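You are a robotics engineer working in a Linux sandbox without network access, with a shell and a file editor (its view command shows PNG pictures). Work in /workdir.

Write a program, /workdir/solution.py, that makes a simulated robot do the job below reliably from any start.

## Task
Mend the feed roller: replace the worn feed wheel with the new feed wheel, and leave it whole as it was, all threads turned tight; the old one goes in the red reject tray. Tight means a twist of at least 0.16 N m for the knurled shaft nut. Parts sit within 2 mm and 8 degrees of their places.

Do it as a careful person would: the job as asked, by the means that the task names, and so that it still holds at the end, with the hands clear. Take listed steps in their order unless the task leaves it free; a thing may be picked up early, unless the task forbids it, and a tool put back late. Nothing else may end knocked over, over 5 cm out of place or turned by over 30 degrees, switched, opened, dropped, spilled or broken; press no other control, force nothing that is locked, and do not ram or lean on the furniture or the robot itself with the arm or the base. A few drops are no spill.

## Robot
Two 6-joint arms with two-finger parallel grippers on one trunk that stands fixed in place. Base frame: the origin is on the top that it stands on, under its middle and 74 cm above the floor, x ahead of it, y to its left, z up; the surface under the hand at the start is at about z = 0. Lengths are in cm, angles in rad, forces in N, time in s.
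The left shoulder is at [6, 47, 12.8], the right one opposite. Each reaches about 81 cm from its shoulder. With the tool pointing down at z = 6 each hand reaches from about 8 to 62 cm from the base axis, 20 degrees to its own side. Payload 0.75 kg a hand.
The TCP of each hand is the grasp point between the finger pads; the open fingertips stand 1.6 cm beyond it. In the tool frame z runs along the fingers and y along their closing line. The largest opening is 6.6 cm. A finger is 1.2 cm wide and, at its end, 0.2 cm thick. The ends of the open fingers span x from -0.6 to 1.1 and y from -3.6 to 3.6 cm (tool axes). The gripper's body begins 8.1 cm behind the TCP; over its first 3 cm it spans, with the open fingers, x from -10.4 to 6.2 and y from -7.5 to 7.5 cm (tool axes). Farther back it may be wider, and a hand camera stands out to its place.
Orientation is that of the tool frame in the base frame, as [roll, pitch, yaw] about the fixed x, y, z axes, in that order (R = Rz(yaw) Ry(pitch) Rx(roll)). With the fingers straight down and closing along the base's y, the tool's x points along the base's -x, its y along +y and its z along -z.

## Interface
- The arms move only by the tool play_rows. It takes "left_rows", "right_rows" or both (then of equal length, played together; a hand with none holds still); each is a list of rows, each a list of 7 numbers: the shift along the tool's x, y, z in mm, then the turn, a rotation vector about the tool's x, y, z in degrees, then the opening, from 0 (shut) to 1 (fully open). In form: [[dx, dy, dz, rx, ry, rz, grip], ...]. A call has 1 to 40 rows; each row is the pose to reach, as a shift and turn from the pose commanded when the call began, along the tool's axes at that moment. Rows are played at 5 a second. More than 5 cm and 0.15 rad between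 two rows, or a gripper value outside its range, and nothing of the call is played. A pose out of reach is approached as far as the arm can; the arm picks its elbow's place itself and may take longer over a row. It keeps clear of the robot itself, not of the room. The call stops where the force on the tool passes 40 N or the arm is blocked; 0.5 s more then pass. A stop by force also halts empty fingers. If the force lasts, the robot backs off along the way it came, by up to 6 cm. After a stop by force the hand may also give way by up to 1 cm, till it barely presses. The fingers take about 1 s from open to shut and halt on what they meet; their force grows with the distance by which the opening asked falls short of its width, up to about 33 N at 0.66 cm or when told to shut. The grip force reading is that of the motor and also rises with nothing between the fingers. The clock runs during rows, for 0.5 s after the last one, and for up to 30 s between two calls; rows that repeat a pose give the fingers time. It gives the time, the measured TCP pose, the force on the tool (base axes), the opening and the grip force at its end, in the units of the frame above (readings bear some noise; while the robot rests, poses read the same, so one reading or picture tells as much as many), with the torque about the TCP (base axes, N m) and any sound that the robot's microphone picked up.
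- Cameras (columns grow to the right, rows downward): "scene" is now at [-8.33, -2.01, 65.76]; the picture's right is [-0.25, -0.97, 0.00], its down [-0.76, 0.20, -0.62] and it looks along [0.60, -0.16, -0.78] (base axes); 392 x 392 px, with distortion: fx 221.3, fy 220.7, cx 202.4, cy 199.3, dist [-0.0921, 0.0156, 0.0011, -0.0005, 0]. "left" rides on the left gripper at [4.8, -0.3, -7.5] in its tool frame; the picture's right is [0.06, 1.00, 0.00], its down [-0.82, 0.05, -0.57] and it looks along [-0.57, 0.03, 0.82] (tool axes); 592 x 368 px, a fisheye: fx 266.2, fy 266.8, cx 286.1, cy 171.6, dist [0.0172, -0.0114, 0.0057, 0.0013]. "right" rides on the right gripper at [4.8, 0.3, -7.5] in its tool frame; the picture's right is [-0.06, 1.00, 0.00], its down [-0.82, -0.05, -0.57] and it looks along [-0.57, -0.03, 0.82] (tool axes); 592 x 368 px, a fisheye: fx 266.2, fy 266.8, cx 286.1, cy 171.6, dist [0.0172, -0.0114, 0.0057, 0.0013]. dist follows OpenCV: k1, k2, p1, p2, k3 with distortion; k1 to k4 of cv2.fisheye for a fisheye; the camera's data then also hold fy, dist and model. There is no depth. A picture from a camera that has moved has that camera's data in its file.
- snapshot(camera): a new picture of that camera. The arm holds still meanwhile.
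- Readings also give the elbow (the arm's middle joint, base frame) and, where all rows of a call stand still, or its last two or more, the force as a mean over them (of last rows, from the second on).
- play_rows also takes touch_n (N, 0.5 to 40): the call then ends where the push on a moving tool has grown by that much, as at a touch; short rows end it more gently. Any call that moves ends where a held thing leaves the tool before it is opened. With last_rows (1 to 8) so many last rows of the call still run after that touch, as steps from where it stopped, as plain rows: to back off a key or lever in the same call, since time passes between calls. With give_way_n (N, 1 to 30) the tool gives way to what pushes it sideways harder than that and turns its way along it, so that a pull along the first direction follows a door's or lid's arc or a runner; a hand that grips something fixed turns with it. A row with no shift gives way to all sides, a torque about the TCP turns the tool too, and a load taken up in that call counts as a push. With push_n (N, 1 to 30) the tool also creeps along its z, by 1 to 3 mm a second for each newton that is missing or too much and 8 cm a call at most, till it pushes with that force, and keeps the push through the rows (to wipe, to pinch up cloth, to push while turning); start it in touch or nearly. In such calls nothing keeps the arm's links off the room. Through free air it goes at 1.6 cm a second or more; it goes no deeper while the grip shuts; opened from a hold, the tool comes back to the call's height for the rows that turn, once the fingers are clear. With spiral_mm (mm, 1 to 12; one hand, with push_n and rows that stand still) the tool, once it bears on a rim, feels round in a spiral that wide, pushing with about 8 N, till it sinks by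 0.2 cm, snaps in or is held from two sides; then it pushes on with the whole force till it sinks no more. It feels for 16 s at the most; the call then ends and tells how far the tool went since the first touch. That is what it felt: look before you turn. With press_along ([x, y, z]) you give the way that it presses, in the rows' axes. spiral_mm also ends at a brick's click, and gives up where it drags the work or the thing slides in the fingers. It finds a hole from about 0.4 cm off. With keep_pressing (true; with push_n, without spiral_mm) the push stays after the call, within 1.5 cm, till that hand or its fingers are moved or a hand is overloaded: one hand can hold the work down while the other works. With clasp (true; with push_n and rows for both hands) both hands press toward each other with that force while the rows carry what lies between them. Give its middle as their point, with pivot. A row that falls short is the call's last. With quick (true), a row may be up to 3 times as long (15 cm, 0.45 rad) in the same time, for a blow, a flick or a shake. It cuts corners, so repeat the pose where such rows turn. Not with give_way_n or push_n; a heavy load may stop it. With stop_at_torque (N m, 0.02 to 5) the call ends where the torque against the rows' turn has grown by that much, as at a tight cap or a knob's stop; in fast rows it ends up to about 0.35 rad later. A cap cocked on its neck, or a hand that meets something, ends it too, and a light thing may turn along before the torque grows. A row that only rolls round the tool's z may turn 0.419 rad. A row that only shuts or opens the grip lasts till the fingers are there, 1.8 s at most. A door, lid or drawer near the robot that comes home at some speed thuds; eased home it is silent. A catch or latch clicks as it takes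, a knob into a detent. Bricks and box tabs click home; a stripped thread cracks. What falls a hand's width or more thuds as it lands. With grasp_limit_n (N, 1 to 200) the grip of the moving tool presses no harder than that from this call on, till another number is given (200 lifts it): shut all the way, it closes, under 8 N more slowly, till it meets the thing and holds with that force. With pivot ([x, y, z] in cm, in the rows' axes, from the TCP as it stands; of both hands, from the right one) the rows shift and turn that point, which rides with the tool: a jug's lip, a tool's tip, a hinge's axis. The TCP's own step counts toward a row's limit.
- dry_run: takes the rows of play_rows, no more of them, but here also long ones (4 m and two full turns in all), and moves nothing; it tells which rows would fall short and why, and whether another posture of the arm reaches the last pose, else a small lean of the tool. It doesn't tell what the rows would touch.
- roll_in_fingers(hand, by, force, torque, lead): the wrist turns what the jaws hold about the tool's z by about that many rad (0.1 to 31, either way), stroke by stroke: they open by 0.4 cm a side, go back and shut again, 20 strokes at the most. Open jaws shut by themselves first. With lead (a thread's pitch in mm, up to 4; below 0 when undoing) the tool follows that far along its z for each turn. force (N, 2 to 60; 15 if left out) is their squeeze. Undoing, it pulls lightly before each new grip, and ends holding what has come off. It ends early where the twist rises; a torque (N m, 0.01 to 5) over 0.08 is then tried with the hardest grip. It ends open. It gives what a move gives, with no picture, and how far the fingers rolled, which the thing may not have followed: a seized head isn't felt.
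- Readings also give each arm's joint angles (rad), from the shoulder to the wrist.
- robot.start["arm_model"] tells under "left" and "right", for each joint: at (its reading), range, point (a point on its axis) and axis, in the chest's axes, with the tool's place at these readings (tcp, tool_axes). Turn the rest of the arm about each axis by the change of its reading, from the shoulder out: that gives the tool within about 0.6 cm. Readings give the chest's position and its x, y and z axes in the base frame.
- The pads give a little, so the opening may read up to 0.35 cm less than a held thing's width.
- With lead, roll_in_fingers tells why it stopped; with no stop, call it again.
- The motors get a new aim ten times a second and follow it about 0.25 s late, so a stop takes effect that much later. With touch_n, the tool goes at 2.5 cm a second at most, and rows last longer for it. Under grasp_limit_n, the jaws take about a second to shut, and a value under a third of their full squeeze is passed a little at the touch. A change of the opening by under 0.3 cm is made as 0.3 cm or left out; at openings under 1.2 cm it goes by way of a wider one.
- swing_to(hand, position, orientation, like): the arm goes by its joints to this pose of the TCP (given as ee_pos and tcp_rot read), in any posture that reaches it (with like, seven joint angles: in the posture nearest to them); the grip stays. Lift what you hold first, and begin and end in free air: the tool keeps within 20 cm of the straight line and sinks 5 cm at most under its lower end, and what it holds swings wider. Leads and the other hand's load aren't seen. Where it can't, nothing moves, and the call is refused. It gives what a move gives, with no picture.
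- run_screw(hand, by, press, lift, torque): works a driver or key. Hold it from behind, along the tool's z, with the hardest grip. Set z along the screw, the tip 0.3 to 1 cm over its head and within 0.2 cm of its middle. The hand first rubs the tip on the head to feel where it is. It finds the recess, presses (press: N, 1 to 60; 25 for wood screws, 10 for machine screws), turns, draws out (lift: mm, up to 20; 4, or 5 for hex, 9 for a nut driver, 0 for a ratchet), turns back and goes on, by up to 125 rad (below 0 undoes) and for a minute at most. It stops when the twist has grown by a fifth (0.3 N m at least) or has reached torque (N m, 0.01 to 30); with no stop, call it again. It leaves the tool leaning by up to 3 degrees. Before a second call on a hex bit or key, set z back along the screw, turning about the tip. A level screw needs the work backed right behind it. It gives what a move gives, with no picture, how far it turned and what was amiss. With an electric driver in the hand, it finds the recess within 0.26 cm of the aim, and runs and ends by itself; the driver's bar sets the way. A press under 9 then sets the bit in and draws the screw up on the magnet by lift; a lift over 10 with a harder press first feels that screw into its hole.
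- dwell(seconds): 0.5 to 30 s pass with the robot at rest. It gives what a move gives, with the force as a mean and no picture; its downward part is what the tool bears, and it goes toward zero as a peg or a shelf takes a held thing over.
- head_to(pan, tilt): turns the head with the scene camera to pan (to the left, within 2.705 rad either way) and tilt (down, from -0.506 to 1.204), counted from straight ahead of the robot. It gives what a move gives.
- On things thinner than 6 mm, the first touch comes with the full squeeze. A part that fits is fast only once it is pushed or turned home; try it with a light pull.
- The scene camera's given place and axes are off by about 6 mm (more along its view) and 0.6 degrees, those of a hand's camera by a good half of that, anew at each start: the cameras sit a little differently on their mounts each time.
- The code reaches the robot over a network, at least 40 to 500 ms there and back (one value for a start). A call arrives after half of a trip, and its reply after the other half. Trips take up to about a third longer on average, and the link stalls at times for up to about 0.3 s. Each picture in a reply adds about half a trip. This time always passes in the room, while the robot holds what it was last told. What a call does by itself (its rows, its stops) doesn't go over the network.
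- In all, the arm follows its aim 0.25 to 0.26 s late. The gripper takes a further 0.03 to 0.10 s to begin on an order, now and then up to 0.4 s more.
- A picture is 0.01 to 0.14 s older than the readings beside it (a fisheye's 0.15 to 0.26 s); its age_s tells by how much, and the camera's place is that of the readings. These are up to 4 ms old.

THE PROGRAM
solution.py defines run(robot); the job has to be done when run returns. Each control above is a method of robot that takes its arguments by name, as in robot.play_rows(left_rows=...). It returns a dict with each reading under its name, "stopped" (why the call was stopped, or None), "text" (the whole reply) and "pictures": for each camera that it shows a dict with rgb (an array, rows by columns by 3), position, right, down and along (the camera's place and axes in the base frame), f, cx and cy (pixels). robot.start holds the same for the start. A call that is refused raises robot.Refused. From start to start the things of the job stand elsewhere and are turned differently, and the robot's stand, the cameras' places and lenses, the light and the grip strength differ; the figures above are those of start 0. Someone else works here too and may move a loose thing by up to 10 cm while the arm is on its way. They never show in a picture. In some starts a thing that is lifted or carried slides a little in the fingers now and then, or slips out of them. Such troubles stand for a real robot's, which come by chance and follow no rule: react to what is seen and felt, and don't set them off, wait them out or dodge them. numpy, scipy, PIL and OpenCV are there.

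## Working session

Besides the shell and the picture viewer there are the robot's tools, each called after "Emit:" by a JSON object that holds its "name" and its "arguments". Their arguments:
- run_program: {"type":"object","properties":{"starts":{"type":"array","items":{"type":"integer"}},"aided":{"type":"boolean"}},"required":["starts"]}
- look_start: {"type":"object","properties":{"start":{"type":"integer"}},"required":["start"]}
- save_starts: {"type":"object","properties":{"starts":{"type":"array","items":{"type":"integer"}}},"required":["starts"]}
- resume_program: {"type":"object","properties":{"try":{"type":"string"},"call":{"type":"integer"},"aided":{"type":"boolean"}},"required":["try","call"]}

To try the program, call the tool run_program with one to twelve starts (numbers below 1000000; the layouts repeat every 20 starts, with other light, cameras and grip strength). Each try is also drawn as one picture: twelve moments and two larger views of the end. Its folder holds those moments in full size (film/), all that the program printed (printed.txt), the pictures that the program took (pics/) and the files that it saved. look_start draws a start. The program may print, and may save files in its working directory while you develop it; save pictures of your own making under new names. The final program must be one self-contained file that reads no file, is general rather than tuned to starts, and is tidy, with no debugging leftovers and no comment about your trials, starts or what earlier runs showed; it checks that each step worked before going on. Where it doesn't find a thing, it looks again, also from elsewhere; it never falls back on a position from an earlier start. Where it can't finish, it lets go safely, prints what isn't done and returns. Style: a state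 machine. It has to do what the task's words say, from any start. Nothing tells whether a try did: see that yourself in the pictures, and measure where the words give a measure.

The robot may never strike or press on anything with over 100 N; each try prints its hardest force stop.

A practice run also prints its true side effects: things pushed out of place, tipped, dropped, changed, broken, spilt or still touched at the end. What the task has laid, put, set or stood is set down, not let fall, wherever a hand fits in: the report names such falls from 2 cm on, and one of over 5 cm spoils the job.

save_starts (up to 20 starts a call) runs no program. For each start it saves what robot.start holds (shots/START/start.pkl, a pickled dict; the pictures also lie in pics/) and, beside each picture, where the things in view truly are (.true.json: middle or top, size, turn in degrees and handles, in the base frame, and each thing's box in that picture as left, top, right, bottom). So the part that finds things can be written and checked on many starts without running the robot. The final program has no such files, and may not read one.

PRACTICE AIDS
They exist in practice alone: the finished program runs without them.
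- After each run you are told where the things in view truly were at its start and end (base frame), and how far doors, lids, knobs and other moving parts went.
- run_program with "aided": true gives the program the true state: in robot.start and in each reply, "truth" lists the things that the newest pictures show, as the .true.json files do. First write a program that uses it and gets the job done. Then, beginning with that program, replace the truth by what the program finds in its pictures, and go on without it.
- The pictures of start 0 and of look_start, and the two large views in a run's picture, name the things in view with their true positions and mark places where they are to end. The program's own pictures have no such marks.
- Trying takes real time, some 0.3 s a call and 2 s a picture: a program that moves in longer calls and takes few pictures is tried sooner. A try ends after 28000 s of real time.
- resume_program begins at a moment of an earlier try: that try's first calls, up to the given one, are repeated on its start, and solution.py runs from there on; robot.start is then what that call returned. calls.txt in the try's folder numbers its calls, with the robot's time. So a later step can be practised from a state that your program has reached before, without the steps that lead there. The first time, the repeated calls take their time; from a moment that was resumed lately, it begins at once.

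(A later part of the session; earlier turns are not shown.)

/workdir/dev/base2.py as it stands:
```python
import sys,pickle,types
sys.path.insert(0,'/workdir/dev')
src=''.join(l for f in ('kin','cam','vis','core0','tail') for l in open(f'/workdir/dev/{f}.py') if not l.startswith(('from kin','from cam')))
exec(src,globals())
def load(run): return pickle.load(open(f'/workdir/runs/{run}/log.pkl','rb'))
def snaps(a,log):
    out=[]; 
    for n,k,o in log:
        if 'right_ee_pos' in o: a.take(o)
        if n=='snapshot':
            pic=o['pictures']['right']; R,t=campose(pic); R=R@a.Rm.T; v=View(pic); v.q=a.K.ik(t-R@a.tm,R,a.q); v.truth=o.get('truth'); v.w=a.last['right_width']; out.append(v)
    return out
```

```bash
cd /workdir; cat src/c_things.py
```

```text
# ---------------------------------------------------------------- the things of the job


@dataclass
class Zone:
    """A ring at some height of a thing that shows a paint, or that does not."""
    paint: str
    height: float
    inner: np.ndarray
    outer: np.ndarray
    wanted: bool = True


@dataclass(eq=False)
class Kind:
    """A sort of thing, modelled about its middle."""
    name: str
    solids: list
    zones: list
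    width: float = 0.0          # across the place where it is gripped
    tips: float = 0.0           # height of the gripping fingertips above its foot
    key: np.ndarray = None      # the bore, where that has to line up with the shaft
    period: float = 0.0         # the turn after which it fits the shaft again
    repeat: float = 0.0         # the turn after which its outline is the same again

    @property
    def half(self):
        return max(solid.top for solid in self.solids)

    @property
    def radius(self):
        return max(solid.outline.max() for solid in self.solids)

    def edges(self, eye):
        return visible_edges(self.solids, eye)


def ring(paint, height, inner, outer, wanted=True):
    return Zone(paint, height, disc(inner), disc(outer), wanted)


def toothed(count, root, tip):
    flank = np.clip((1 - abs(wrap(ANGLES, 2 * math.pi / count)) * count / math.pi) / 0.84, 0, 1)
    return root + (tip - root) * flank**2.1


HEXAGON = polygon([0.89] * 6, rad(30))
DOUBLE_D = np.minimum(disc(0.81), polygon([9, 0.6, 9, 0.6]))
HUB = Solid(disc(1.71), -1.2, 1.2, "any", counts=(40, 0))

WHEEL = Kind("feed wheel", [Solid(disc(2.5), -1.13, 1.13, "orange", disc(1.71), 0.2, (64, 0)), HUB],
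             [ring("orange", 1.2, 1.85, 2.3), ring("grey", 1.2, 1.15, 1.6), ring("orange", 0, 3.4, 4, False)],
             width=5.0, tips=0.75, key=HEXAGON, period=rad(60))
WORN_WHEEL = Kind("worn feed wheel", [Solid(disc(2.45), -1.13, 1.13, "brown", disc(1.71), counts=(0, 0)), HUB],
                  [ring("brown", 1.2, 1.85, 2.25), ring("grey", 1.2, 1.15, 1.6)], width=4.9, tips=0.9)
SPACER = Kind("spacer", [Solid(disc(1.5), -0.8, 0.8, "dark", disc(1.06), 0.08)],
              [ring("black", 0.8, 1.1, 1.45), ring("black", 0, 2.1, 2.6, False), ring("grey", 0.8, 0.7, 1.0, False)],
              width=3.0, tips=0.45)
BEARING = Kind("bearing", [Solid(disc(1.75), -0.55, 0.55, "any", disc(1.5), counts=(0, 0)),
                           Solid(disc(1.5), -0.55, 0.55, "dark", disc(1.04), counts=(48, 36)),
                           Solid(disc(1.04), -0.55, 0.55, "any", disc(0.78), counts=(0, 0))],
               [ring("black", 0.55, 1.12, 1.42), ring("black", 0.55, 1.6, 2.2, False),
                ring("wood", 0.55, 0.8, 1.7, False), ring("black", 0.55, 0.75, 0.95, False)],
               width=3.5, tips=0.3)
SPROCKET = Kind("sprocket", [Solid(toothed(14, 2.33, 2.76), -0.8, -0.35, "dark", DOUBLE_D, counts=(150, 0)),
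                             Solid(disc(1.5), -0.35, 0.8, "dark", DOUBLE_D, counts=(0, 0))],
                [ring("black", 0, 1.1, 2.1), ring("black", -0.6, 3.1, 3.6, False)],
                width=3.0, tips=0.75, key=DOUBLE_D, period=math.pi, repeat=2 * math.pi / 14)
NUT = Kind("nut", [Solid(disc(1.485), -0.7, 0.7, "any", disc(0.52), 0.15, (48, 24))],
           [ring("gold", 0.7, 0.7, 1.3), ring("gold", 0, 2.1, 2.6, False)], width=3.0, tips=0.4)

TRAY_SIDES = polygon([5.0, 6.5, 5.0, 6.5])
TRAY_FLOOR = 0.4
TRAY = Kind("reject tray", [Solid(TRAY_SIDES, -1.5, 1.5, "red", counts=(80, 0))],
            [Zone("red", 1.5, disc(0), TRAY_SIDES - 0.5), Zone("red", 0, TRAY_SIDES + 1.5, TRAY_SIDES + 3, False)],
            repeat=math.pi)

# The roller, about the foot of its shaft: the fixed pieces, and the parts with the heights of their middles.
STAND = [Solid(polygon([3.93, 4.235, 3.93, 4.235]), 0, 1.2, "blue", rounding=0.15, counts=(64, 0)),
         Solid(polygon([1.175, 6.68, 1.175, 6.68]), 0, 0.8, "blue", rounding=0.05, counts=(80, 0)),
         Solid(disc(2.3), 1.2, 3.3, "blue", counts=(0, 0)),
         Solid(disc(1.75), 3.3, 4.4, "grey", counts=(0, 0)),
         Solid(disc(0.9), 4.4, 14.7, "grey", counts=(0, 0)),
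         Solid(disc(0.72), 14.7, 17.45, "grey", counts=(0, 0)),
         Solid(disc(0.4), 17.45, 18.4, "grey", counts=(0, 0))]
STACK = [(WHEEL, 5.6), (SPACER, 7.6), (WHEEL, 9.6), (SPACER, 11.6), (WHEEL, 13.6), (BEARING, 15.4),
         (SPROCKET, 16.8), (NUT, 18.3)]
ROLLER_ZONES = [ring("blue", 1.2, 2.8, 3.8), ring("wood", 9.6, 0, 1.8, False), ring("black", 16.4, 0, 2.4)]
SHAFT_TOP = 18.4
SHOULDER = 17.45        # where the thread ends and the shaft begins to fit the bores
HEX_TOP = 14.7
PITCH = 0.15


def only(paints, solids):
    """The edges of these solids that bound one of these paints."""
    def edges(eye):
        points, normals, found = visible_edges(solids, eye)
        keep = np.isin(found, paints)
        return points[keep], normals[keep], found[keep]
    return edges


def fit_part(picture, kind, guess, spread, reaches=(8, 5, 3, 2, 2)):
    """Fits a part near a guessed pose (in the camera's frame), and reads how its bore is turned."""
    turns = np.linspace(-0.5, 0.5, 5)[1:] * kind.repeat if kind.repeat else [0.0]
    spread = (*spread, 0.2 if kind.repeat else 0.01)
    fit = max((fit_edges(picture, kind.edges, guess @ upright(0, 0, 0, turn), spread, reaches) for turn in turns),
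              key=lambda f: f.count)
    if kind.key is not None and fit.count:
        turns = np.arange(0, kind.period - 1e-6, kind.repeat or rad(1))
        rim, tangents = trace(kind.key, 60)
        strength = []
        for turn in turns:
            frame = fit.pose @ upright(0, 0, kind.half, turn)
            pixels = picture.project(apply(frame, rim))
            along = unit(picture.project(apply(frame, rim + 0.01 * tangents)) - pixels)
            found = picture.edge_strength("any", pixels, along[:, ::-1] * (1, -1), np.zeros(1))
            strength.append(np.tanh(found).mean())
        if kind.repeat:
            turn = turns[np.argmax(strength)]
        else:
            peak = np.maximum(np.array(strength) - np.percentile(strength, 70), 0) ** 2
            turn = np.angle((peak * np.exp(2j * math.pi * turns / kind.period)).sum()) * kind.period / (2 * math.pi)
        picture.keys = np.array(strength)
        fit.pose = fit.pose @ upright(0, 0, 0, wrap(turn, kind.period))
    return fit


# ---------------------------------------------------------------- the bench

CELL = 0.25
CORNER = np.array([0.0, -70.0])
GRID = CORNER + CELL * np.stack(np.meshgrid(np.arange(300), np.arange(380), indexing="ij"), -1)


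def bench_pixels(picture, height, every=1):
    """Where the picture shows the bench's cells, taken at a height."""
    cells = GRID[::every, ::every]
    return picture.project(apply(inv(picture.camera), np.dstack([cells, np.full(cells.shape[:2], height)])))


def spot(picture, zones, height, yaws=(0.0,), least=0.2, most=4):
    """The likeliest places of a thing whose middle is at this height, as (score, pose), best first."""
    scores = np.ones((len(yaws), *GRID.shape[:2]), np.float32)
    for zone in zones:
        pixels = bench_pixels(picture, height + zone.height)
        seen = np.float32(picture.shows(pixels))
        shown = sample(picture.maps[zone.paint], pixels)
        shown = (shown if zone.wanted else 1 - shown) * seen
        span = CELL * np.arange(-int(zone.outer.max() / CELL), int(zone.outer.max() / CELL) + 1)
        radius, direction = np.hypot(span[:, None], span), np.arctan2(span, span[:, None])
        for score, yaw in zip(scores, yaws):
            index = np.rint(wrap(direction - yaw) * 360 / math.pi).astype(int)
            kernel = np.float32((radius >= zone.inner[index]) & (radius <= zone.outer[index]))
            kernel /= kernel.sum()
            covered = cv2.filter2D(seen, -1, kernel, borderType=cv2.BORDER_CONSTANT)
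            matched = cv2.filter2D(shown, -1, kernel, borderType=cv2.BORDER_CONSTANT)
            score *= matched / np.maximum(covered, 0.6 if zone.wanted else 0.3)
    best, places = scores.max(0), []
    while len(places) < most and best.max() > least:
        cell = np.unravel_index(best.argmax(), best.shape)
        places.append((best[cell], upright(*GRID[cell], height, yaws[scores[:, cell[0], cell[1]].argmax()])))
        best[norm(GRID - GRID[cell], axis=-1) < 3] = 0
    return places


class Bench:
    """How high things may stand on the bench: a place is known free where wood was seen behind it."""
    LEVELS = (24, 20, 16, 13, 10, 8, 6, 4.5, 3, 1.5, 0)
    UNSEEN = 28.0
    MARGINS = (0.0, 0.5, 1.0, 1.5, 2.0)

    def __init__(self):
        self.cells = GRID[::2, ::2]
        self.heights = np.full(self.cells.shape[:2], self.UNSEEN, np.float32)

    def carve(self, picture):
        bare = cv2.erode(cv2.medianBlur(picture.maps["wood"], 5), np.ones((3, 3)))
        for level in self.LEVELS:
            if level < picture.camera[2, 3] - 6:
                pixels = bench_pixels(picture, level, 2)
                free = picture.shows(pixels) & (sample(bare, pixels) > 0.6)
                self.heights[free] = np.minimum(self.heights[free], level)

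    def within(self, place, radii):
        offset = self.cells - place[:2, 3]
        direction = wrap(np.arctan2(offset[..., 1], offset[..., 0]) - yaw_of(place))
        return norm(offset, axis=-1) <= radii[np.rint(direction * 360 / math.pi).astype(int)]

    def showing(self, place, solids, margin=1.0):
        """A copy on which a known thing's own solids take the place of what was seen about it."""
        other = copy.deepcopy(self)
        other.heights[self.within(place, np.max([solid.outline for solid in solids], 0) + margin)] = 0
        for solid in solids:
            covered = self.within(place, solid.outline)
            other.heights[covered] = np.maximum(other.heights[covered], place[2, 3] + solid.top)
        return other

    def without(self, place, radii):
        other = copy.deepcopy(self)
        other.heights[self.within(place, radii)] = 0
        return other

    def gauge(self):
        """A function that tells how far points stay clear, up to the widest margin; below 0 where they don't."""
        grown = np.array([cv2.dilate(self.heights, cv2.getStructuringElement(cv2.MORPH_ELLIPSE, (2 * k + 1,) * 2))
                          for k in range(len(self.MARGINS))])
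        grown = np.where(grown > 0, grown + np.minimum(self.MARGINS, 1.0)[:, None, None], -1)

        def room(points):
            row, column = np.clip(np.rint((points[:, :2] - CORNER) / (2 * CELL)).astype(int),
                                  0, np.array(self.heights.shape) - 1).T
            touching = (points[:, 2] < grown[:, row, column]).sum(1)
            return 0.5 * (touching == 0).sum() - 0.5 - 0.02 * touching[0] - 0.002 * touching[1:].sum()
        return room
```

```bash
cd /workdir; cat src/d_arm.py
```

```text
# ---------------------------------------------------------------- the arm and its hand

DOWN = np.diag([-1.0, 1.0, -1.0, 1.0])
TIP = 1.6               # the fingertips' end along the tool's z
PAD = 0.2               # the place on the pads, along the tool's x, where parts are gripped
FULL_OPENING = 6.6
MOUNT = pose((4.785, 0.31, -7.42), (-0.4695, -0.4975, 1.5755))

# A finger's straight edges as its camera sees them, from the pad's plane: two ends and the outer side.
FINGER_EDGES = np.array([[(-0.13, 0, TIP), (-1.5, 0.38, -2), (0, -1, 0)],
                         [(-0.13, 0, TIP), (0.82, 0, TIP), (0, -1, 0)],
                         [(0.82, 0.27, TIP), (1.35, 1.36, -1), (1, 0, 1)]])


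def hand_pose(point, yaw, lean=0.0):
    """The tool's pose with the TCP at a point, the camera behind it and the fingers leaning ahead."""
    return upright(*point, yaw) @ pose(turn=(0, -lean, 0)) @ DOWN


def finger_edges(width):
    points, tangents, sides = [], [], []
    for mirror in np.array([(1, 1, 1), (1, -1, 1)]):
        for (first, last, side), shares in zip(FINGER_EDGES, ((0.08, 1, 12), (0.2, 0.8, 5), (0.08, 1, 10))):
            for share in np.linspace(*shares):
                points.append((first + share * (last - first) + (0, width / 2, 0)) * mirror)
                tangents.append((last - first) * mirror)
                sides.append(side * mirror)
    points = np.array(points)

    def edges(eye):
        normals = unit(np.cross(tangents, points - eye))
        return points, normals * np.sign((normals * sides).sum(1))[:, None], np.full(len(points), "dark")
    return edges


def hide_fingers(picture, mount, width):
    inner, outer = FINGER_EDGES[0], FINGER_EDGES[2]
    line = np.vstack([inner[0] + np.linspace(2.4, 0, 12)[:, None] * (inner[1] - inner[0]),
                      outer[0] + np.linspace(0, 1.6, 8)[:, None] * (outer[1] - outer[0]),
                      [(2.6, 3.5, -3.6), (2.6, 6.5, -3.6), (-3, 9, -7)]]) + (0, width / 2, 0)
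    mask = np.zeros(picture.hidden.shape, np.uint8)
    for mirror in (1, -1):
        cv2.fillPoly(mask, [np.int32(picture.project(apply(inv(mount), line * (1, mirror, 1))))], 1)
    picture.hidden = np.float32(cv2.dilate(mask, np.ones((7, 7))))


def hand_points(width):
    """Points over the undersides of the fingers, the camera and the gripper's body, in the tool's frame."""
    def sheet(x0, x1, y0, y1, z):
        x, y = np.meshgrid(np.linspace(x0, x1, int(x1 - x0) + 2), np.linspace(y0, y1, int(y1 - y0) + 2))
        points = np.stack([x.ravel(), y.ravel(), np.full(x.size, z)], 1)
        return np.vstack([points, points * (1, -1, 1)])
    half = width / 2
    return np.vstack([sheet(-0.6, 1.1, half, half + 0.5, TIP), sheet(-1, 1.3, half, half + 1.2, 0.2),
                      sheet(-1.8, 2, half, half + 2.5, -1.5), sheet(-2.8, 2.8, half, half + 4.2, -3.8),
                      sheet(3.5, 7, 0, 2.5, -6), sheet(-10.4, 6.2, 0, 7.5, -8.1), sheet(-4, 6.2, 0, 4, -15)])


class Kinematics:
    """The right arm's six moving joints."""
    MOVING = [0, 1, 3, 4, 5, 6]

    def __init__(self, start):
        model = start["arm_model"]["right"]
        chest = pose(start["chest position"], Rotation.from_matrix(np.transpose(start["chest axes"])).as_rotvec())
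        self.home = np.array(model["at"])[self.MOVING]
        self.limits = np.array(model["range"])[self.MOVING]
        self.points = apply(chest, model["point"])[self.MOVING]
        self.axes = unit(np.array(model["axis"]) @ chest[:3, :3].T)[self.MOVING]
        self.tool = chest @ pose(model["tcp"], Rotation.from_matrix(np.transpose(model["tool_axes"])).as_rotvec())
        self.shoulder = self.points[1]
        self.span = norm(self.points[2] - self.points[1]) + norm(self.points[4] - self.points[2])
        self.wrist = apply(inv(self.tool), self.points[4])

    def chain(self, joints):
        """The tool's pose, and each joint's place and axis."""
        frame, points, axes = np.eye(4), [], []
        for point, axis, angle in zip(self.points, self.axes, joints - self.home):
            points.append(apply(frame, point))
            axes.append(frame[:3, :3] @ axis)
            turn = pose(turn=axis * angle)
            turn[:3, 3] = point - turn[:3, :3] @ point
            frame = frame @ turn
        return frame @ self.tool, np.array(points), np.array(axes)

    def forward(self, joints):
        return self.chain(joints)[0]

    def inverse(self, target, joints):
        joints = np.array(joints, float)
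        for _ in range(25):
            tool, points, axes = self.chain(joints)
            error = np.r_[target[:3, 3] - tool[:3, 3], Rotation.from_matrix(target[:3, :3] @ tool[:3, :3].T).as_rotvec()]
            change = np.linalg.solve(np.vstack([np.cross(axes, tool[:3, 3] - points).T, axes.T]), error)
            joints += change * min(1.0, 0.4 / max(abs(change).max(), 1e-9))
            if abs(change).max() < 1e-5:
                break
        return joints

    def bearing(self, point):
        """The direction from the shoulder to a point."""
        return math.atan2(point[1] - self.shoulder[1], point[0] - self.shoulder[0])

    def heading(self, tool):
        """The tool's yaw, counted within the half turns either side of the arm that the wrist allows."""
        ahead = self.bearing(apply(tool, self.wrist))
        return ahead + wrap(yaw_of(tool @ DOWN) - ahead)

    def reach(self, tool):
        """The joint angles for a pose, or None where it is not well within reach."""
        if norm(apply(tool, self.wrist) - self.shoulder) > self.span - 0.9:
            return None
        ahead = self.bearing(apply(tool, self.wrist))
        joints = self.inverse(tool, [ahead, 0, 1.3, 0, 1.8, ahead - self.heading(tool)])
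        within = (joints > self.limits[:, 0] + 0.07) & (joints < self.limits[:, 1] - 0.07)
        return joints if within.all() else None


class Arm:
    """Moves the right hand to true poses: it makes up for the joints' zero errors, sag and friction."""
    FRICTION = np.array([3, 18, 7, 2.5, 5, 4]) * 1e-3
    SAG = np.array([0, -10, 1, 0, -2, 0]) * 1e-3

    def __init__(self, robot):
        self.robot = robot
        self.kinematics = Kinematics(robot.start)
        self.zeros = np.zeros(6)
        self.mount = MOUNT
        self.bench_colour = None
        self.read(robot.start)
        self.opening = min(1.0, self.width / FULL_OPENING)
        self.leads = np.array([self.SAG - self.FRICTION, self.SAG + self.FRICTION])
        self.rebase()

    def read(self, reply):
        self.reply = reply
        self.width = reply["right_width"]
        measured = pose(reply["right_ee_pos"], Rotation.from_euler("xyz", reply["right_tcp_rot"]).as_rotvec())
        self.joints = self.kinematics.inverse(measured, np.array(reply["right_joint angles"])[Kinematics.MOVING])

    def rebase(self):
        """Takes the measured pose for the commanded one, as the robot does after a stop."""
        self.command = self.joints.copy()
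        self.goal = self.joints.copy()

    def call(self, name, **arguments):
        """Returns whether the call ran to its end."""
        self.read(getattr(self.robot, name)(**arguments))
        if self.reply["stopped"]:
            self.rebase()
        return not self.reply["stopped"]

    def tool_at(self, joints):
        return self.kinematics.forward(joints + self.zeros)

    def joints_for(self, tool, near):
        return self.kinematics.inverse(tool, near + self.zeros) - self.zeros

    @property
    def tool(self):
        return self.tool_at(self.joints)

    @property
    def force(self):
        return np.array(self.reply["right_wrist_force"])

    def play(self, commands, opening=None, **options):
        """Plays rows of joint angles."""
        self.opening = self.opening if opening is None else opening
        for first in range(0, len(commands), 40):
            origin, batch = self.kinematics.forward(self.command), commands[first:first + 40]
            steps = [step_between(origin, self.kinematics.forward(joints)) for joints in batch]
            rows = [np.r_[10 * step[:3], np.degrees(step[3:]), self.opening].tolist() for step in steps]
            self.command = batch[-1].copy()
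            if not self.call("play_rows", right_rows=rows, **options):
                return False
        return True

    def between(self, first, last, stride, turn=0.11):
        """Poses along the straight way between two, turning the way round that the wrist can."""
        yaws = [self.kinematics.heading(end) for end in (first, last)]
        leans = [Rotation.from_matrix((upright(0, 0, 0, -yaw) @ end @ DOWN)[:3, :3]).as_rotvec()
                 for yaw, end in zip(yaws, (first, last))]
        ends = np.array([np.r_[end[:3, 3], yaw, lean] for end, yaw, lean in zip((first, last), yaws, leans)])
        change = ends[1] - ends[0]
        count = math.ceil(max(norm(change[:3]) / stride, norm(change[3:]) / turn, 1))
        return [upright(*at[:4]) @ pose(turn=at[4:]) @ DOWN for at in np.linspace(*ends, count + 1)[1:]]

    def move(self, *poses, stride=2.5, turn=0.11, opening=None, hold=0, **options):
        """Goes through poses, `stride` a row. Each joint's command leads it by what its friction takes."""
        commands, lead = [], self.command - self.goal
        for target in poses:
            for tool in self.between(self.tool_at(self.goal), target, stride, turn):
                joints = self.joints_for(tool, self.goal)
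                change = joints - self.goal
                lead = lead + (np.where(change > 0, *self.leads[::-1]) - lead) * np.minimum(abs(change) / 0.003, 1)
                self.goal = joints
                commands.append(joints + lead)
        return self.play(commands + commands[-1:] * hold, opening, **options)

    def settle(self, tolerance=0.06, tries=6):
        """Brings the free hand onto its goal, and learns the leads that it takes hereabouts."""
        for _ in range(tries):
            error = step_between(self.tool, self.tool_at(self.goal))
            if norm(error[:2]) < tolerance and abs(error[2]) < 2 * tolerance and norm(error[3:]) < 0.012:
                return
            short, lead = self.goal - self.joints, self.command - self.joints
            ahead, middle = short > 0, self.leads.mean(0)
            across = middle + np.where(ahead, 0.35, -0.35) * (self.leads[1] - self.leads[0])
            lead = np.where(ahead, np.maximum(lead, across), np.minimum(lead, across))
            astray, before = abs(short) > (0.0008, 0.0008, 0.0008, 0.002, 0.002, 0.002), self.joints
            if not self.play([np.where(astray, self.goal + lead, self.command)]):
                return
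            for joint in np.flatnonzero(astray & ((self.joints - before) * np.sign(short) > 0.0005)):
                side = int(ahead[joint])
                usual = self.SAG[joint] + (2 * side - 1) * self.FRICTION[joint]
                slack = self.FRICTION[joint] * 0.6 + 0.002
                self.leads[side, joint] = np.clip(self.command[joint] - self.joints[joint], usual - slack, usual + slack)

    def grip(self, opening):
        self.opening = opening
        return self.call("play_rows", right_rows=[[0, 0, 0, 0, 0, 0, opening]] * 2)

    def roll(self, angle, rate=0.35, **options):
        """Turns the last joint alone, clockwise as seen from above for a positive angle."""
        count = math.ceil(abs(angle) / rate)
        turn = np.array([0, 0, 0, 0, 0, angle])
        self.goal = self.goal + turn
        return self.play([self.command + turn * (i + 1) / count for i in range(count)], **options)

    def rest(self):
        for _ in range(6):
            before = self.joints
            self.call("dwell", seconds=0.5)
            if abs(self.joints - before).max() < 0.003:
                return

    def picture_from(self, shot):
        picture = Picture(shot, self.bench_colour)
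        axes = Rotation.from_matrix(np.transpose([shot["right"], shot["down"], shot["along"]]))
        picture.joints = self.kinematics.inverse(pose(shot["position"], axes.as_rotvec()) @ inv(MOUNT), self.joints)
        picture.width = self.width
        self.bench_colour = picture.bench
        return self.placed(picture)

    def placed(self, picture):
        """Gives a picture the poses of tool and camera, as they are known by now."""
        picture.tool = self.tool_at(picture.joints)
        picture.camera = picture.tool @ self.mount
        hide_fingers(picture, self.mount, picture.width)
        return picture

    def look(self):
        self.rest()
        return self.picture_from(self.robot.snapshot(camera="right")["pictures"]["right"])


class Calibration:
    """Finds the joints' zero errors, the camera's mount and the roller's place from sightings of
    the roller and of the fingers."""
    SPREAD = np.array([0.01, 0.015, 0.015, 0.04, 0.04, 0.04, 0.3, 0.3, 0.4, 0.006, 0.006, 0.006, 3, 3, 0.3])

    def __init__(self, arm):
        self.arm = arm
        self.values = np.zeros(15)
        self.origin = np.eye(4)
        self.sightings = []

    def roller_at(self, values):
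        return self.origin @ upright(values[12], values[13], 0, values[14])

    @property
    def roller(self):
        return self.roller_at(self.values)

    def add(self, fit, joints=None):
        """Takes in a fit of the roller seen at these joint angles, or without them one of the fingers."""
        floor = (0.03, 0.03, 0.03, 0.0012, 0.0012, 0.001) if joints is not None else (0.06,) * 3 + (0.004,) * 3
        covariance = inv(fit.information + 1e-3 * np.eye(6)) + np.diag(np.square(floor))
        self.sightings.append((joints, fit.pose, np.linalg.cholesky(inv(covariance)).T))
        self.values = least_squares(self.misfit, self.values, x_scale=self.SPREAD).x
        self.arm.zeros, self.arm.mount = self.values[:6], moved(MOUNT, self.values[6:12])

    def misfit(self, values):
        to_camera, errors = inv(moved(MOUNT, values[6:12])), [values / self.SPREAD]
        for joints, seen, weight in self.sightings:
            thing = np.eye(4)
            if joints is not None:
                thing = inv(self.arm.kinematics.forward(joints + values[:6])) @ self.roller_at(values)
            error = weight @ step_between(seen, to_camera @ thing)
            errors.append(error / (1 + error @ error / 20) ** 0.25)
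        return np.concatenate(errors)
```

```bash
cd /workdir; cat src/f_job.py; cat dev/z_dev.py; cat dev/mk.sh; cat dev/lab.py
```

```text
# ---------------------------------------------------------------- the job

CRUISE = 23.5           # the TCP's height at which a held part passes over the shaft


class Where(Enum):
    SHAFT = auto()
    HAND = auto()
    BENCH = auto()
    TRAY = auto()


class State(Enum):
    FIND_ROLLER = auto()
    CALIBRATE = auto()
    SURVEY = auto()
    CHOOSE = auto()
    UNSCREW = auto()
    TAKE_OFF = auto()
    PARK = auto()
    DISCARD = auto()
    FETCH = auto()
    PUT_ON = auto()
    SCREW_ON = auto()
    INSPECT = auto()
    WITHDRAW = auto()
    DONE = auto()


class Stuck(Exception):
    """The job cannot go on."""


class Slipped(Exception):
    """The held part has left the fingers."""


@dataclass(eq=False)
class Part:
    kind: Kind
    seat: float             # the height of its middle on the shaft
    where: Where
    place: np.ndarray = None


class Job:
    def __init__(self, robot):
        self.arm = Arm(robot)
        self.calibration = Calibration(self.arm)
        self.bench = Bench()
        self.stack = [Part(kind, seat, Where.SHAFT) for kind, seat in STACK]
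        self.worn = None
        self.tray = None
        self.part = None        # the part being dealt with
        self.hold = None        # its pose in the tool's frame while it is held
        self.pictures = [self.arm.picture_from(robot.start["pictures"]["right"])]
        self.state = State.FIND_ROLLER

    def run(self):
        while self.state is not State.DONE:
            self.state = self.step()

    def step(self):
        return getattr(self, self.state.name.lower())()

    # ------------------------------------------------------------ what is known

    @property
    def roller(self):
        return self.calibration.roller

    @property
    def parts(self):
        return self.stack + [self.worn] * (self.worn is not None)

    def roller_solids(self):
        return STAND + [solid.raised(part.seat) for part in self.parts if part.where is Where.SHAFT
                        for solid in part.kind.solids]

    def on_shaft(self, height, yaw=0.0):
        return self.roller @ upright(0, 0, height, yaw)

    def look(self):
        picture = self.arm.look()
        self.bench.carve(picture)
        return picture

    def surroundings(self):
        """The bench with the known things on it."""
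        bench = self.bench.showing(self.roller, self.roller_solids())
        if self.tray is not None:
            bench = bench.showing(self.tray, TRAY.solids)
        for part in self.parts:
            if part.where is Where.BENCH and part.place is not None:
                bench = bench.showing(part.place, part.kind.solids)
        return bench

    # ------------------------------------------------------------ seeing

    def sight_roller(self, picture, reaches):
        """Fits the roller in a picture and takes the fit into the calibration."""
        guess, spread = inv(picture.camera) @ self.roller, np.array([1, 1, 1, 0.03, 0.03, 0.04]) * reaches[0] / 16
        fit = fit_edges(picture, only(("blue", "orange"), self.roller_solids()), guess, spread, reaches)
        fit = fit_edges(picture, only(("blue", "orange", "any"), self.roller_solids()), guess, spread, (2, 2), fit.pose)
        dev('sight', picture, fit, guess)
        if fit.support > 0.4 and fit.count > 30:
            self.calibration.add(fit, picture.joints)
            self.arm.placed(picture)
            return True
        return False

    def sight_fingers(self, picture):
        bare = copy.copy(picture)
        bare.hidden = 0 * picture.hidden
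        fit = fit_edges(bare, finger_edges(picture.width), inv(self.arm.mount), (0.35, 0.35, 0.45, 0.006, 0.006, 0.006),
                        (24, 20, 14, 8, 5, 3, 2))
        if fit.support > 0.75:
            self.calibration.add(fit)
            self.arm.placed(picture)

    def fit_lying(self, picture, kind, guess):
        """The pose of a thing that lies flat near a guessed one, or None."""
        distance = norm(guess[:3, 3] - picture.camera[:3, 3])
        fit = fit_part(picture, kind, inv(picture.camera) @ guess, (0.6, 0.6, 0.004 * distance + 0.05, 0.008, 0.008),
                       (10, 7, 4, 3, 2, 2))
        dev('lying', picture, fit, kind)
        if fit.support < 0.6 or fit.count < 25:
            return None
        found = picture.camera @ fit.pose
        return upright(*found[:3, 3], yaw_of(found))

    def find_lying(self, picture, kind, level=0.0):
        """The poses of all things of a kind that a picture shows lying flat."""
        yaws = np.arange(0, math.pi, rad(15)) if kind is TRAY else (0.0,)
        found = [self.fit_lying(picture, kind, guess) for _, guess in spot(picture, kind.zones, level + kind.half, yaws)]
        return [place for place in found if place is not None]

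    def measure_hold(self, picture):
        """Finds the part's pose in the fingers anew."""
        kind = self.part.kind
        fit = fit_part(picture, kind, inv(self.arm.mount) @ self.hold, (0.3, 0.3, 0.3, 0.03, 0.03))
        dev('hold', picture, fit, kind)
        if fit.support > 0.5:
            self.hold = self.arm.mount @ fit.pose
        return fit.support > 0.5

    # ------------------------------------------------------------ moving

    def move(self, *poses, **options):
        done = self.arm.move(*poses, **options)
        self.check_held()
        return done

    def check_held(self):
        if self.hold is not None and self.arm.width < self.part.kind.width - 0.6:
            raise Slipped

    def overhead(self, tool, height=CRUISE):
        """The pose at a height over another, drawn toward the shoulder as far as reach demands."""
        raised = shifted(tool, max(0.0, height - tool[2, 3]) * UP)
        inward = unit((self.arm.kinematics.shoulder - tool[:3, 3]) * (1, 1, 0))
        for _ in range(25):
            if self.arm.kinematics.reach(raised) is not None:
                break
            raised = shifted(raised, inward)
        return raised

    def travel(self, target, opening=None, **options):
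        """Goes up, across and down to a pose."""
        if not self.move(self.overhead(self.arm.tool_at(self.arm.goal)), self.overhead(target), target,
                         opening=opening, **options):
            raise Stuck("the arm was stopped on its way: " + str(self.arm.reply["stopped"]))

    def room(self, gauge, tool, width):
        """How far hand and forearm stay clear at a pose and on their way down to it."""
        if self.arm.kinematics.reach(tool) is None:
            return -math.inf
        top, hand, points = self.overhead(tool), hand_points(width), []
        for share in (0.0, 0.33, 0.66, 1.0) if norm(top[:2, 3] - tool[:2, 3]) > 0.1 else (0.0,):
            points.append(apply(shifted(tool, share * (top - tool)[:3, 3]), hand))
        elbow, wrist = self.arm.kinematics.chain(self.arm.kinematics.reach(tool))[1][[2, 4]]
        side = unit(np.cross(elbow - wrist, UP))
        points.append([wrist + share * (elbow - wrist) + across * side - 3.2 * UP
                       for share in np.linspace(0, 0.6, 16) for across in np.linspace(-3, 3, 7)])
        return gauge(np.vstack(points))

    def grasp_at(self, kind, place, yaw, lean=0.0):
        tips = place[:3, 3] + (kind.tips - kind.half + 0.6 * math.sin(lean)) * UP
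        return hand_pose(tips, yaw, lean) @ pose((-PAD, 0, -TIP))

    def opening_for(self, kind):
        return min(1.0, (kind.width + 1.6) / FULL_OPENING)

    def plan_grasp(self, kind, place, bench):
        """The yaw and lean with which the hand has the most room about a part."""
        gauge, ahead = bench.gauge(), self.arm.kinematics.bearing(place[:3, 3])
        width, best = self.opening_for(kind) * FULL_OPENING, (-math.inf, 0.0, 0.0)
        for lean in np.radians([0, 10, 20, 30]):
            for turn in np.radians(np.arange(-150, 151, 15)):
                cost = 0.25 * abs(turn) + 3 * lean
                if 2 - cost > best[0] and (lean == 0 or abs(turn) < 1.1):
                    room = self.room(gauge, self.grasp_at(kind, place, ahead + turn, lean), width)
                    best = max(best, (room - cost, ahead + turn, lean))
        dev('plan', kind.name, best)
        if best[0] < -1.5:
            raise Stuck(f"the hand has no room to take the {kind.name}")
        return best[1:]

    def close_on(self, place):
        """Shuts the fingers, and tells whether they hold the part."""
        kind = self.part.kind
        self.arm.grip(0.0)
        if abs(self.arm.width - kind.width + 0.12) > 0.3:
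            return False
        self.hold = inv(self.arm.tool) @ place
        self.part.where = Where.HAND
        return True

    def release(self, where, opening=None):
        self.part.place = self.arm.tool @ self.hold
        self.part.where, self.hold = where, None
        self.arm.grip(opening or self.opening_for(self.part.kind))

    def carrying(self, place):
        """The tool's pose that brings the held part to a place."""
        return place @ inv(self.hold)

    def held_at(self, point, heading):
        """The upright pose of the held part at a point, when the hand has this yaw."""
        place = upright(*point)
        return upright(*point, heading - yaw_of(self.carrying(place) @ DOWN))

    # ------------------------------------------------------------ states

    def overview_poses(self, rounds):
        shoulder = self.arm.kinematics.shoulder
        views = [(30, 35, -75, 0), (30, 55, 75, 0), (22, 45, 0, 0), (41, 45, 0, 5),
                 (38, 20, 0, 0), (38, 68, 0, 0), (42, 35, -60, 0), (42, 55, 60, 0)]
        return [hand_pose((shoulder[0] + radius * math.cos(rad(bearing)), shoulder[1] + radius * math.sin(rad(bearing)), 32),
                          rad(bearing + turn), rad(lean)) for radius, bearing, turn, lean in views[4 * rounds:4 * rounds + 4]]

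    def find_roller(self):
        """Looks over the bench, and finds the roller in the picture that shows it best."""
        self.sight_fingers(self.pictures[0])
        edges = only(("blue", "orange"), self.roller_solids())
        for rounds in range(2):
            for view in self.overview_poses(rounds):
                self.travel(view, opening=1.0)
                self.pictures.append(self.arm.look())
                self.sight_fingers(self.pictures[-1])
            fits = [(fit_edges(picture, edges, inv(picture.camera) @ place @ upright(0, 0, 0, yaw),
                               (1.5, 1.5, 1.5, 0.05, 0.05, 0.2), (14, 10, 6, 4, 2, 2)), picture)
                    for picture in self.pictures for _, place in spot(picture, ROLLER_ZONES, 0, least=0.1, most=2)
                    for yaw in np.radians(np.arange(-90, 90, 30))]
            fits = [(fit, picture) for fit, picture in fits if fit.support > 0.4 and fit.count > 35]
            if fits:
                fit, picture = max(fits, key=lambda entry: entry[0].count * entry[0].support)
                found = picture.camera @ fit.pose
                self.calibration.origin = upright(*found[:2, 3], 0, wrap(yaw_of(found), math.pi))
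                fit.pose = fit.pose @ upright(0, 0, 0, yaw_of(self.calibration.origin) - yaw_of(found))
                self.calibration.add(fit, picture.joints)
                return State.CALIBRATE
        raise Stuck("the feed roller was not found")

    def calibrate(self):
        """Sights the roller from several sides, and sees which of its wheels is the worn one."""
        ahead, seen = self.arm.kinematics.bearing(self.roller[:3, 3]), []
        for back, height, turn in [(7, 26, 55), (8, 19, 0), (3, 27, 0), (7, 24, -85), (9, 18, -45), (7, 26, -45), (2, 24, -35)]:
            yaw = ahead + rad(turn)
            point = self.roller[:3, 3] + (-back * math.cos(yaw), -back * math.sin(yaw), height)
            self.travel(hand_pose(point, yaw))
            picture = self.arm.look()
            self.pictures.append(picture)
            if self.sight_roller(picture, (24, 16, 10, 6, 3, 2) if len(seen) < 3 else (10, 6, 3, 2)):
                seen.append(picture)
        if len(seen) < 5:
            raise Stuck("the feed roller could not be measured")
        wheels = [part for part in self.stack if part.kind is WHEEL]
        orange = [np.mean([self.tread_shown(picture, part.seat, "orange") for picture in seen]) for part in wheels]
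        dev('orange', orange)
        place = wheels[int(np.argmin(orange))]
        if min(orange) > 0.5 * np.median(orange):
            raise Stuck("no wheel on the roller looks worn")
        self.worn = Part(WORN_WHEEL, place.seat, Where.SHAFT)
        place.where = Where.BENCH
        return State.SURVEY

    def tread_shown(self, picture, seat, paint):
        """How much of a paint the near side of a wheel's seat shows."""
        eye = self.arm.placed(picture).camera[:3, 3] - self.roller[:3, 3]
        around = math.atan2(eye[1], eye[0]) + np.linspace(-0.6, 0.6, 9)
        points = self.roller[:3, 3] + np.stack([2.45 * np.cos(around), 2.45 * np.sin(around), np.full(9, seat - 0.2)], 1)
        return sample(picture.maps[paint], picture.project(apply(inv(picture.camera), points))[None]).mean()

    def survey(self):
        """Maps the bench, and finds the new wheel and the tray."""
        spare = next(part for part in self.stack if part.where is Where.BENCH)
        for picture in self.pictures:
            self.bench.carve(self.arm.placed(picture))
            if spare.place is None:
                spare.place = next(iter(self.find_lying(picture, WHEEL)), None)
            if self.tray is None:
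                self.tray = next(iter(self.find_lying(picture, TRAY)), None)
        self.pictures = []
        dev('survey', spare.place, self.tray)
        if spare.place is None or self.tray is None:
            raise Stuck("the new wheel or the tray was not found")
        return State.CHOOSE

    def choose(self):
        """Picks the next part to deal with."""
        if self.worn.where is Where.SHAFT:
            self.part = max((part for part in self.parts if part.where is Where.SHAFT), key=lambda part: part.seat)
            return State.UNSCREW if self.part.kind is NUT else State.TAKE_OFF
        self.part = next((part for part in self.stack if part.where is not Where.SHAFT), None)
        return State.INSPECT if self.part is None else State.FETCH

    def nut_grasp(self, height, turn):
        """The pose that has the nut on the wrist's axis, with the wrist turned from its middle."""
        point = self.roller[:3, 3] + (height - NUT.half + NUT.tips + TIP) * UP
        return hand_pose(point, self.arm.kinematics.bearing(point) + turn)

    def unscrew(self):
        """Undoes the nut stroke by stroke, till it follows a light pull."""
        arm, height, stroke = self.arm, self.part.seat, 5.0
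        self.travel(shifted(self.nut_grasp(height, -stroke / 2), 2.5 * UP), opening=self.opening_for(NUT))
        for strokes in range(1, 13):
            self.move(self.nut_grasp(height, -stroke / 2), stride=0.6)
            arm.settle()
            if not self.close_on(self.on_shaft(height)):
< truncated lines 331-347 >
...ff(self):
        """Lifts the topmost part off the shaft."""
        part, kind = self.part, self.part.kind
        place = self.on_shaft(part.seat)
        grasp = self.grasp_at(kind, place, self.arm.kinematics.bearing(place[:3, 3]) - rad(40))
        self.travel(shifted(grasp, (SHAFT_TOP + TIP + 1.5 - grasp[2, 3]) * UP), opening=self.opening_for(kind))
        self.move(grasp, stride=0.8)
        self.arm.settle(0.08)
        if not self.close_on(place):
            raise Stuck(f"the {kind.name} could not be gripped")
        picture = self.look()
        self.measure_hold(picture)
        if not self.move(shifted(grasp, (SHAFT_TOP + 1 + kind.half - part.seat) * UP), stride=0.5):
            raise Stuck(f"the {kind.name} did not come off")
        return State.DISCARD if part is self.worn else State.PARK

    def plan_parking(self):
        """A free place near the roller where the hand can set the part down and take it up again."""
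        kind, bench = self.part.kind, self.surroundings()
        gauge, shoulder = bench.gauge(), self.arm.kinematics.shoulder
        clear = ndimage.distance_transform_edt(bench.heights < 1) * 2 * CELL
        reach = norm(bench.cells - shoulder[:2], axis=-1)
        cost = norm(bench.cells - self.roller[:2, 3], axis=-1) + 4 * np.maximum(0, 6.5 - clear)
        cost[(clear < 4) | (reach < 22) | (reach > 50)] = math.inf
        cost[1::3], cost[2::3], cost[:, 1::3], cost[:, 2::3] = (math.inf,) * 4
        for index in np.argsort(cost, axis=None)[:min(200, np.isfinite(cost).sum())]:
            point = (*bench.cells.reshape(-1, 2)[index], kind.half)
            for turn in np.radians([0, -30, 30, -60, 60]):
                place = self.held_at(point, self.arm.kinematics.bearing(point) + turn)
                if self.room(gauge, self.carrying(place), self.opening_for(kind) * FULL_OPENING) >= 1.9:
                    return place
        raise Stuck(f"there is no free place for the {kind.name}")

    def set_down(self, tool):
        """Lowers the held part till it stands."""
        self.move(shifted(tool, 1.2 * UP), stride=1.2)
        self.move(shifted(tool, -0.5 * UP), stride=0.25, touch_n=3.0)
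        dev('set', (self.arm.tool - tool)[:3, 3])

    def park(self):
        """Sets the held part down on a free place of the bench."""
        part = self.part
        place = self.plan_parking()
        self.travel(shifted(self.carrying(place), 7 * UP))
        self.measure_hold(self.look())
        place = self.held_at(place[:3, 3], yaw_of(self.arm.tool @ DOWN))
        self.set_down(self.carrying(place))
        self.release(Where.BENCH)
        self.move(shifted(self.arm.tool_at(self.arm.goal), 6 * UP), stride=1.5)
        found = self.fit_lying(self.look(), part.kind, upright(*part.place[:2, 3], part.kind.half, yaw_of(part.place)))
        part.place = part.place if found is None else found
        return State.CHOOSE

    def plan_discard(self):
        """The tool's pose that stands the worn wheel on the tray's floor, as level as reach allows."""
        bench = self.surroundings().without(self.tray, TRAY_SIDES - 0.5)
        gauge, best = bench.gauge(), (-math.inf, None)
        for lean in np.radians([0, 8, 16, 22, 28, 34, 40]):
            for along in (0, -1.5, 1.5):
                point = apply(self.tray, (0, along, 0))
                for turn in np.radians([0, -20, 20, -40, 40, -60, 60, -90, 90]):
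                    cost = 2.5 * lean + 0.2 * abs(turn) + 0.1 * abs(along)
                    if 2 - cost <= best[0]:
                        continue
                    tool = hand_pose(point, self.arm.kinematics.bearing(point) + turn, lean)
                    wheel = tool @ self.hold
                    lowest = WORN_WHEEL.radius * math.sin(tilt_of(wheel)) + WORN_WHEEL.half * math.cos(tilt_of(wheel))
                    tool = shifted(tool, np.r_[point[:2], TRAY_FLOOR + lowest] - wheel[:3, 3])
                    room = self.room(gauge, tool, WORN_WHEEL.width + 0.8)
                    if room - cost > best[0]:
                        best = (room - cost, tool)
        dev('plan', 'tray', best)
        if best[0] < -2.5:
            raise Stuck("the hand cannot get into the tray")
        return best[1]

    def discard(self):
        """Sets the worn wheel down in the tray."""
        tool = self.plan_discard()
        self.travel(self.overhead(tool, tool[2, 3] + 9))
        picture = self.look()
        found = self.fit_lying(picture, TRAY, self.tray)
        self.move(shifted(tool, 4 * UP))
        self.set_down(tool)
        self.release(Where.TRAY, (WORN_WHEEL.width + 0.8) / FULL_OPENING)
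        self.move(shifted(tool, 4 * UP), self.overhead(tool, tool[2, 3] + 9), stride=1.5)
        dev('tray', self.find_lying(self.look(), WORN_WHEEL, TRAY_FLOOR))
        return State.CHOOSE

    def fetch(self):
        """Takes the next part up from the bench."""
        part, kind = self.part, self.part.kind
        yaw, lean = self.plan_grasp(kind, part.place, self.surroundings().without(part.place, disc(kind.radius + 1)))
        grasp = self.grasp_at(kind, part.place, yaw, lean)
        self.travel(self.overhead(grasp, grasp[2, 3] + 6), opening=self.opening_for(kind))
        found = self.fit_lying(self.look(), kind, part.place)
        if found is None:
            raise Stuck(f"the {kind.name} is gone")
        part.place = found
        grasp = self.grasp_at(kind, part.place, yaw, lean)
        self.move(shifted(grasp, 3 * UP), grasp, stride=0.8)
        self.arm.settle(0.08)
        if not self.close_on(part.place):
            raise Stuck(f"the {kind.name} could not be gripped")
        self.move(shifted(grasp, 3 * UP), stride=1.0)
        self.measure_hold(self.look())
        return State.SCREW_ON if kind is NUT else State.PUT_ON

    def lined_up(self, height):
        """The held part's pose on the shaft's axis, turned so that it fits and the hand looks at the shaft well."""
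        point, period = self.on_shaft(height)[:3, 3], self.part.kind.period
        place = self.held_at(point, self.arm.kinematics.bearing(point) - rad(25))
        return place @ upright(0, 0, 0, wrap(yaw_of(self.roller) - yaw_of(place), period) if period else 0)

    def put_on(self):
        """Lowers the held part down the shaft onto its seat."""
        part, kind, arm = self.part, self.part.kind, self.arm
        self.travel(self.carrying(self.lined_up(SHAFT_TOP + 1.5 + kind.half)))
        picture = self.look()
        self.measure_hold(picture)
        self.sight_roller(picture, (4, 3, 2))
        place = self.lined_up(0)
        at = lambda height: self.carrying(shifted(place, height * UP))
        self.move(at(SHAFT_TOP + 0.7 + kind.half), at(SHOULDER + 0.5 + kind.half), stride=0.4)
        arm.settle(0.04)
        dev('over')
        for attempt in range(3):
            self.move(at(part.seat - 0.3), stride=0.25, touch_n=5.0)
            dev('down')
            if (arm.tool @ self.hold)[2, 3] < part.seat + 0.25:
                break
        else:
            self.look()
            raise Stuck(f"the {kind.name} does not go on")
        self.release(Where.SHAFT)
        self.move(self.overhead(arm.tool_at(arm.goal)), stride=1.2)
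        return State.CHOOSE

    def screw_on(self):
        raise Stuck("not written")


def run(robot):
    Job(robot).run()


# ================= development harness (not part of the final program)
import pickle as _pk, sys as _s, types as _t, time as _time, traceback as _tb
np.set_printoptions(precision=2, suppress=True, linewidth=200)
_J = {}
def _truth(job, kind, near):
    T = _J.get('truth') or []
    key = {'nut': 'shaft nut', 'worn feed wheel': 'worn', 'reject tray': 'reject tray'}.get(kind.name, kind.name)
    c = [t for t in T if key in t['name'] and 'centre' in t and (kind is WORN_WHEEL or 'worn' not in t['name'])]
    if not c or 'base' not in _J: return ''
    rel = inv(job.roller) @ near
    t = min(c, key=lambda t: norm(np.array(t['centre']) - _J['base'] - rel[:3, 3]))
    return f"err {rel[:3,3] - (np.array(t['centre']) - _J['base'])} yawerr {math.degrees(wrap(yaw_of(rel) - rad(t['yaw'] + 90), kind.period)) if kind.period else 0:.1f} ttilt {t['tilt']}"
def dev(tag, *a):
    job = _J['job']; arm = job.arm; r = arm.reply; n = _J['n']
    if tag == 'sight':
        p, f, g = a; _J['dbg'].append((n, tag, p.debug if hasattr(p, 'debug') else None)); print(n, tag, f'{f.support:.2f} {f.count}', 'tip', apply(inv(g) @ f.pose, (0, 0, 18)) - (0, 0, 18))
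    elif tag in ('lying', 'hold'):
        p, f, k = a; W = p.camera @ f.pose; rel = inv(job.roller) @ W; _J['dbg'].append((n, tag, p.debug if hasattr(p, 'debug') else None))
        print(n, tag, k.name, f'{f.support:.2f} {f.count}', rel[:3, 3], f'yaw {math.degrees(yaw_of(rel)):.1f}', 'tilt', np.degrees(rel[:2, 2]), ('H ' + str((arm.mount @ f.pose)[:3, 3])) if tag == 'hold' else '', _truth(job, k, W))
    else:
        s = ''
        if job.hold is not None:
            W = arm.tool @ job.hold; rel = inv(job.roller) @ W
            s = f"part {rel[:3,3]} yaw {math.degrees(yaw_of(rel)):.1f} F {r['right_wrist_force']} Mz {r['right_moment'][2]} w {r['right_width']} {(r['stopped'] or '')[:60]} {r.get('sound','')} " + _truth(job, job.part.kind, W)
        print(n, tag, *[x[:3, 3] if isinstance(x, np.ndarray) and x.shape == (4, 4) else x for x in a], s)
class _Rec:
    def __init__(s, robot): s._r = robot; s.start = robot.start; s.Refused = robot.Refused
    def __getattr__(s, name):
        def f(**k):
            o = getattr(s._r, name)(**k); _J['n'] += 1
            if 'truth' in o: _J['truth'] = o['truth']
            job = _J.get('job'); ex = {}
            if job is not None: ex = dict(state=job.state.name, part=job.part and job.part.kind.name, hold=job.hold, zeros=job.arm.zeros.copy(), mount=job.arm.mount, roller=job.roller, goal=job.arm.goal.copy(), command=job.arm.command.copy(), width=job.arm.width, joints=job.arm.joints.copy())
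            _J['log'].append((_J['n'], name, k, {x: y for x, y in o.items() if x != 'text' or o.get('stopped')}, ex)); return o
        return f
class _Pick(_pk.Pickler):
    def persistent_id(s, o):
        if isinstance(o, Kind): return [k for k, v in globals().items() if v is o][0]
        if isinstance(o, _Rec): return 'robot'
        if isinstance(o, (State, Where)): return f'{type(o).__name__}.{o.name}'
class _Unpick(_pk.Unpickler):
    def persistent_load(s, i): return _J['rec'] if i == 'robot' else eval(i)
def run(robot):
    rec = _Rec(robot); _J.update(n=0, log=[], dbg=[], rec=rec, truth=robot.start.get('truth')); _J.pop('job', None); _J.pop('base', None); t0 = _time.time()
    if RESUME:
        job, _J['n'], b = _Unpick(open(f'/workdir/runs/{RESUME[0]}/ck_{RESUME[1]}.pkl', 'rb')).load()
        if b is not None: _J['base'] = b
    else:
        job = Job(rec)
    _J['job'] = job; inner = Job.step
    if not RESUME: _J['log'].append((0, 'start', {}, robot.start, {}))
    def step(self):
        if 'base' not in _J:
            for t in _J.get('truth') or []:
                if 'shaft nut' in t['name'] and 'centre' in t: _J['base'] = np.r_[t['centre'][:2], 0]
        with open(f"ck_{_J['n']}.pkl", 'wb') as f:
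            if not self.pictures: _Pick(f).dump((self, _J['n'], _J.get('base')))
        print(f"== {_J['n']} {self.state.name} {self.part.kind.name if self.part else ''} t={self.arm.reply['time']} real={_time.time() - t0:.0f}")
        if self.state.name == 'SURVEY': print('   cal', self.calibration.values.round(3).tolist())
        if STOP and STOP(self): return State.DONE
        return inner(self)
    Job.step = step
    try:
        (EXPERIMENT or Job.run)(job)
    except Exception:
        print(_tb.format_exc()[-900:])
    finally:
        Job.step = inner
        _pk.dump((_J['log'], _J['dbg']), open('log.pkl', 'wb')); cv2.imwrite('bench.png', np.uint8(255 - 9 * job.bench.heights))
RESUME = None; STOP = None; EXPERIMENT = None
_m = _t.ModuleType('sol'); _m.__dict__.update(globals()); _s.modules['sol'] = _m
for _v in list(globals().values()):
    if isinstance(_v, type) and _v.__module__ == __name__: _v.__module__ = 'sol'
#!/bin/bash
# mk.sh [extra python lines or file]
cd /workdir; cat src/[a-y]_*.py dev/z_dev.py > solution.py
if [ -f "$1" ]; then cat "$1" >> solution.py; else echo "$1" >> solution.py; fi
python3 -c "import ast;ast.parse(open('solution.py').read())"
import pickle,glob,sys,time
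for f in sorted(glob.glob('/workdir/src/[a-y]_*.py')): exec(compile(open(f).read(),f,'exec'),globals())
np.set_printoptions(precision=3,suppress=True,linewidth=200)
OLD={}; OLD['__name__']='__main__'; exec(open('/workdir/dev/base2.py').read(),OLD)
def T4(R,t): T=np.eye(4); T[:3,:3]=R; T[:3,3]=t; return T
def oldviews(run,ck):
    a=OLD['resume'](None,'014_start0',250); V=OLD['snaps'](a,OLD['load'](run)); out=[]
    for v in V:
        p=Picture(v.pic); p.cam=T4(*a.cam(v.q)); tp,tR=a.pose(v.q); p.tool=T4(tR,tp); p.width=v.w; p.truth=v.truth; out.append(p)
    return a,out
def show(p,box=None,S=3,dbg=True):
    img=(255*(p.rgb/255)**0.7).astype(np.uint8); img=cv2.resize(img,None,fx=S,fy=S,interpolation=cv2.INTER_CUBIC)
    P=lambda q: tuple(np.round(((q+0.5)*S-0.5)*16).astype(int))
    if dbg and hasattr(p,'debug'):
        for px,n,d,f,c in zip(*p.debug):
            cv2.circle(img,P(px),16,(0,255,0) if c else (255,0,255) if f else (255,0,0),-1,cv2.LINE_AA,4)
            if f and not c: cv2.line(img,P(px),P(px+d*n),(255,0,255),1,cv2.LINE_AA,4)
    cs,_=cv2.findContours(cv2.resize((p.hidden>0.5).astype(np.uint8),None,fx=S,fy=S),cv2.RETR_LIST,cv2.CHAIN_APPROX_NONE); cv2.drawContours(img,cs,-1,(0,200,255),1)
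    if box is not None: img=img[int(box[1]*S):int(box[3]*S),int(box[0]*S):int(box[2]*S)]
    return img
def sheet(ims,n,out='/tmp/a.png'):
    h=max(i.shape[0] for i in ims); w=max(i.shape[1] for i in ims); M=np.zeros((h*((len(ims)+n-1)//n),w*n,3),np.uint8)
    for k,i in enumerate(ims): M[k//n*h:k//n*h+i.shape[0],k%n*w:k%n*w+i.shape[1]]=i
    cv2.imwrite(out,M[...,::-1])
def rectify(p,T,z,half=3,S=80):
    g=np.arange(-half,half,1/S)+0.5/S; P=np.stack([*np.meshgrid(g,g,indexing='ij'),np.full((len(g),len(g)),z)],-1)
    im=cv2.remap(p.rgb,p.project(apply(T,P)).astype('f'),None,cv2.INTER_CUBIC); return (255*(np.clip(im,0,255)/255)**0.7).astype(np.uint8)
def dev(*a): pass
class _R: pass
def start_of(s):
    r=_R(); r.start=pickle.load(open(f'/workdir/shots/{s%20}/start.pkl','rb')); return r
def pictures(run,want=lambda n,ex:True):
    L,D=pickle.load(open(f'/workdir/runs/{run}/log.pkl','rb')); r=start_of(int(run.split('start')[1])); job=Job(r); arm=job.arm; out=[]
    if L[0][1]=='start': r.start=L[0][3]; job=Job(r); arm=job.arm
    for n,name,k,o,ex in L:
        if name=='snapshot' and want(n,ex):
            arm.zeros,arm.mount,arm.width,arm.joints=ex['zeros'],ex['mount'],ex['width'],ex['joints']; p=arm.picture_from(o['pictures']['right']); p.n=n; p.ex=ex; p.truth=o.get('truth'); out.append(p)
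    return job,out
```

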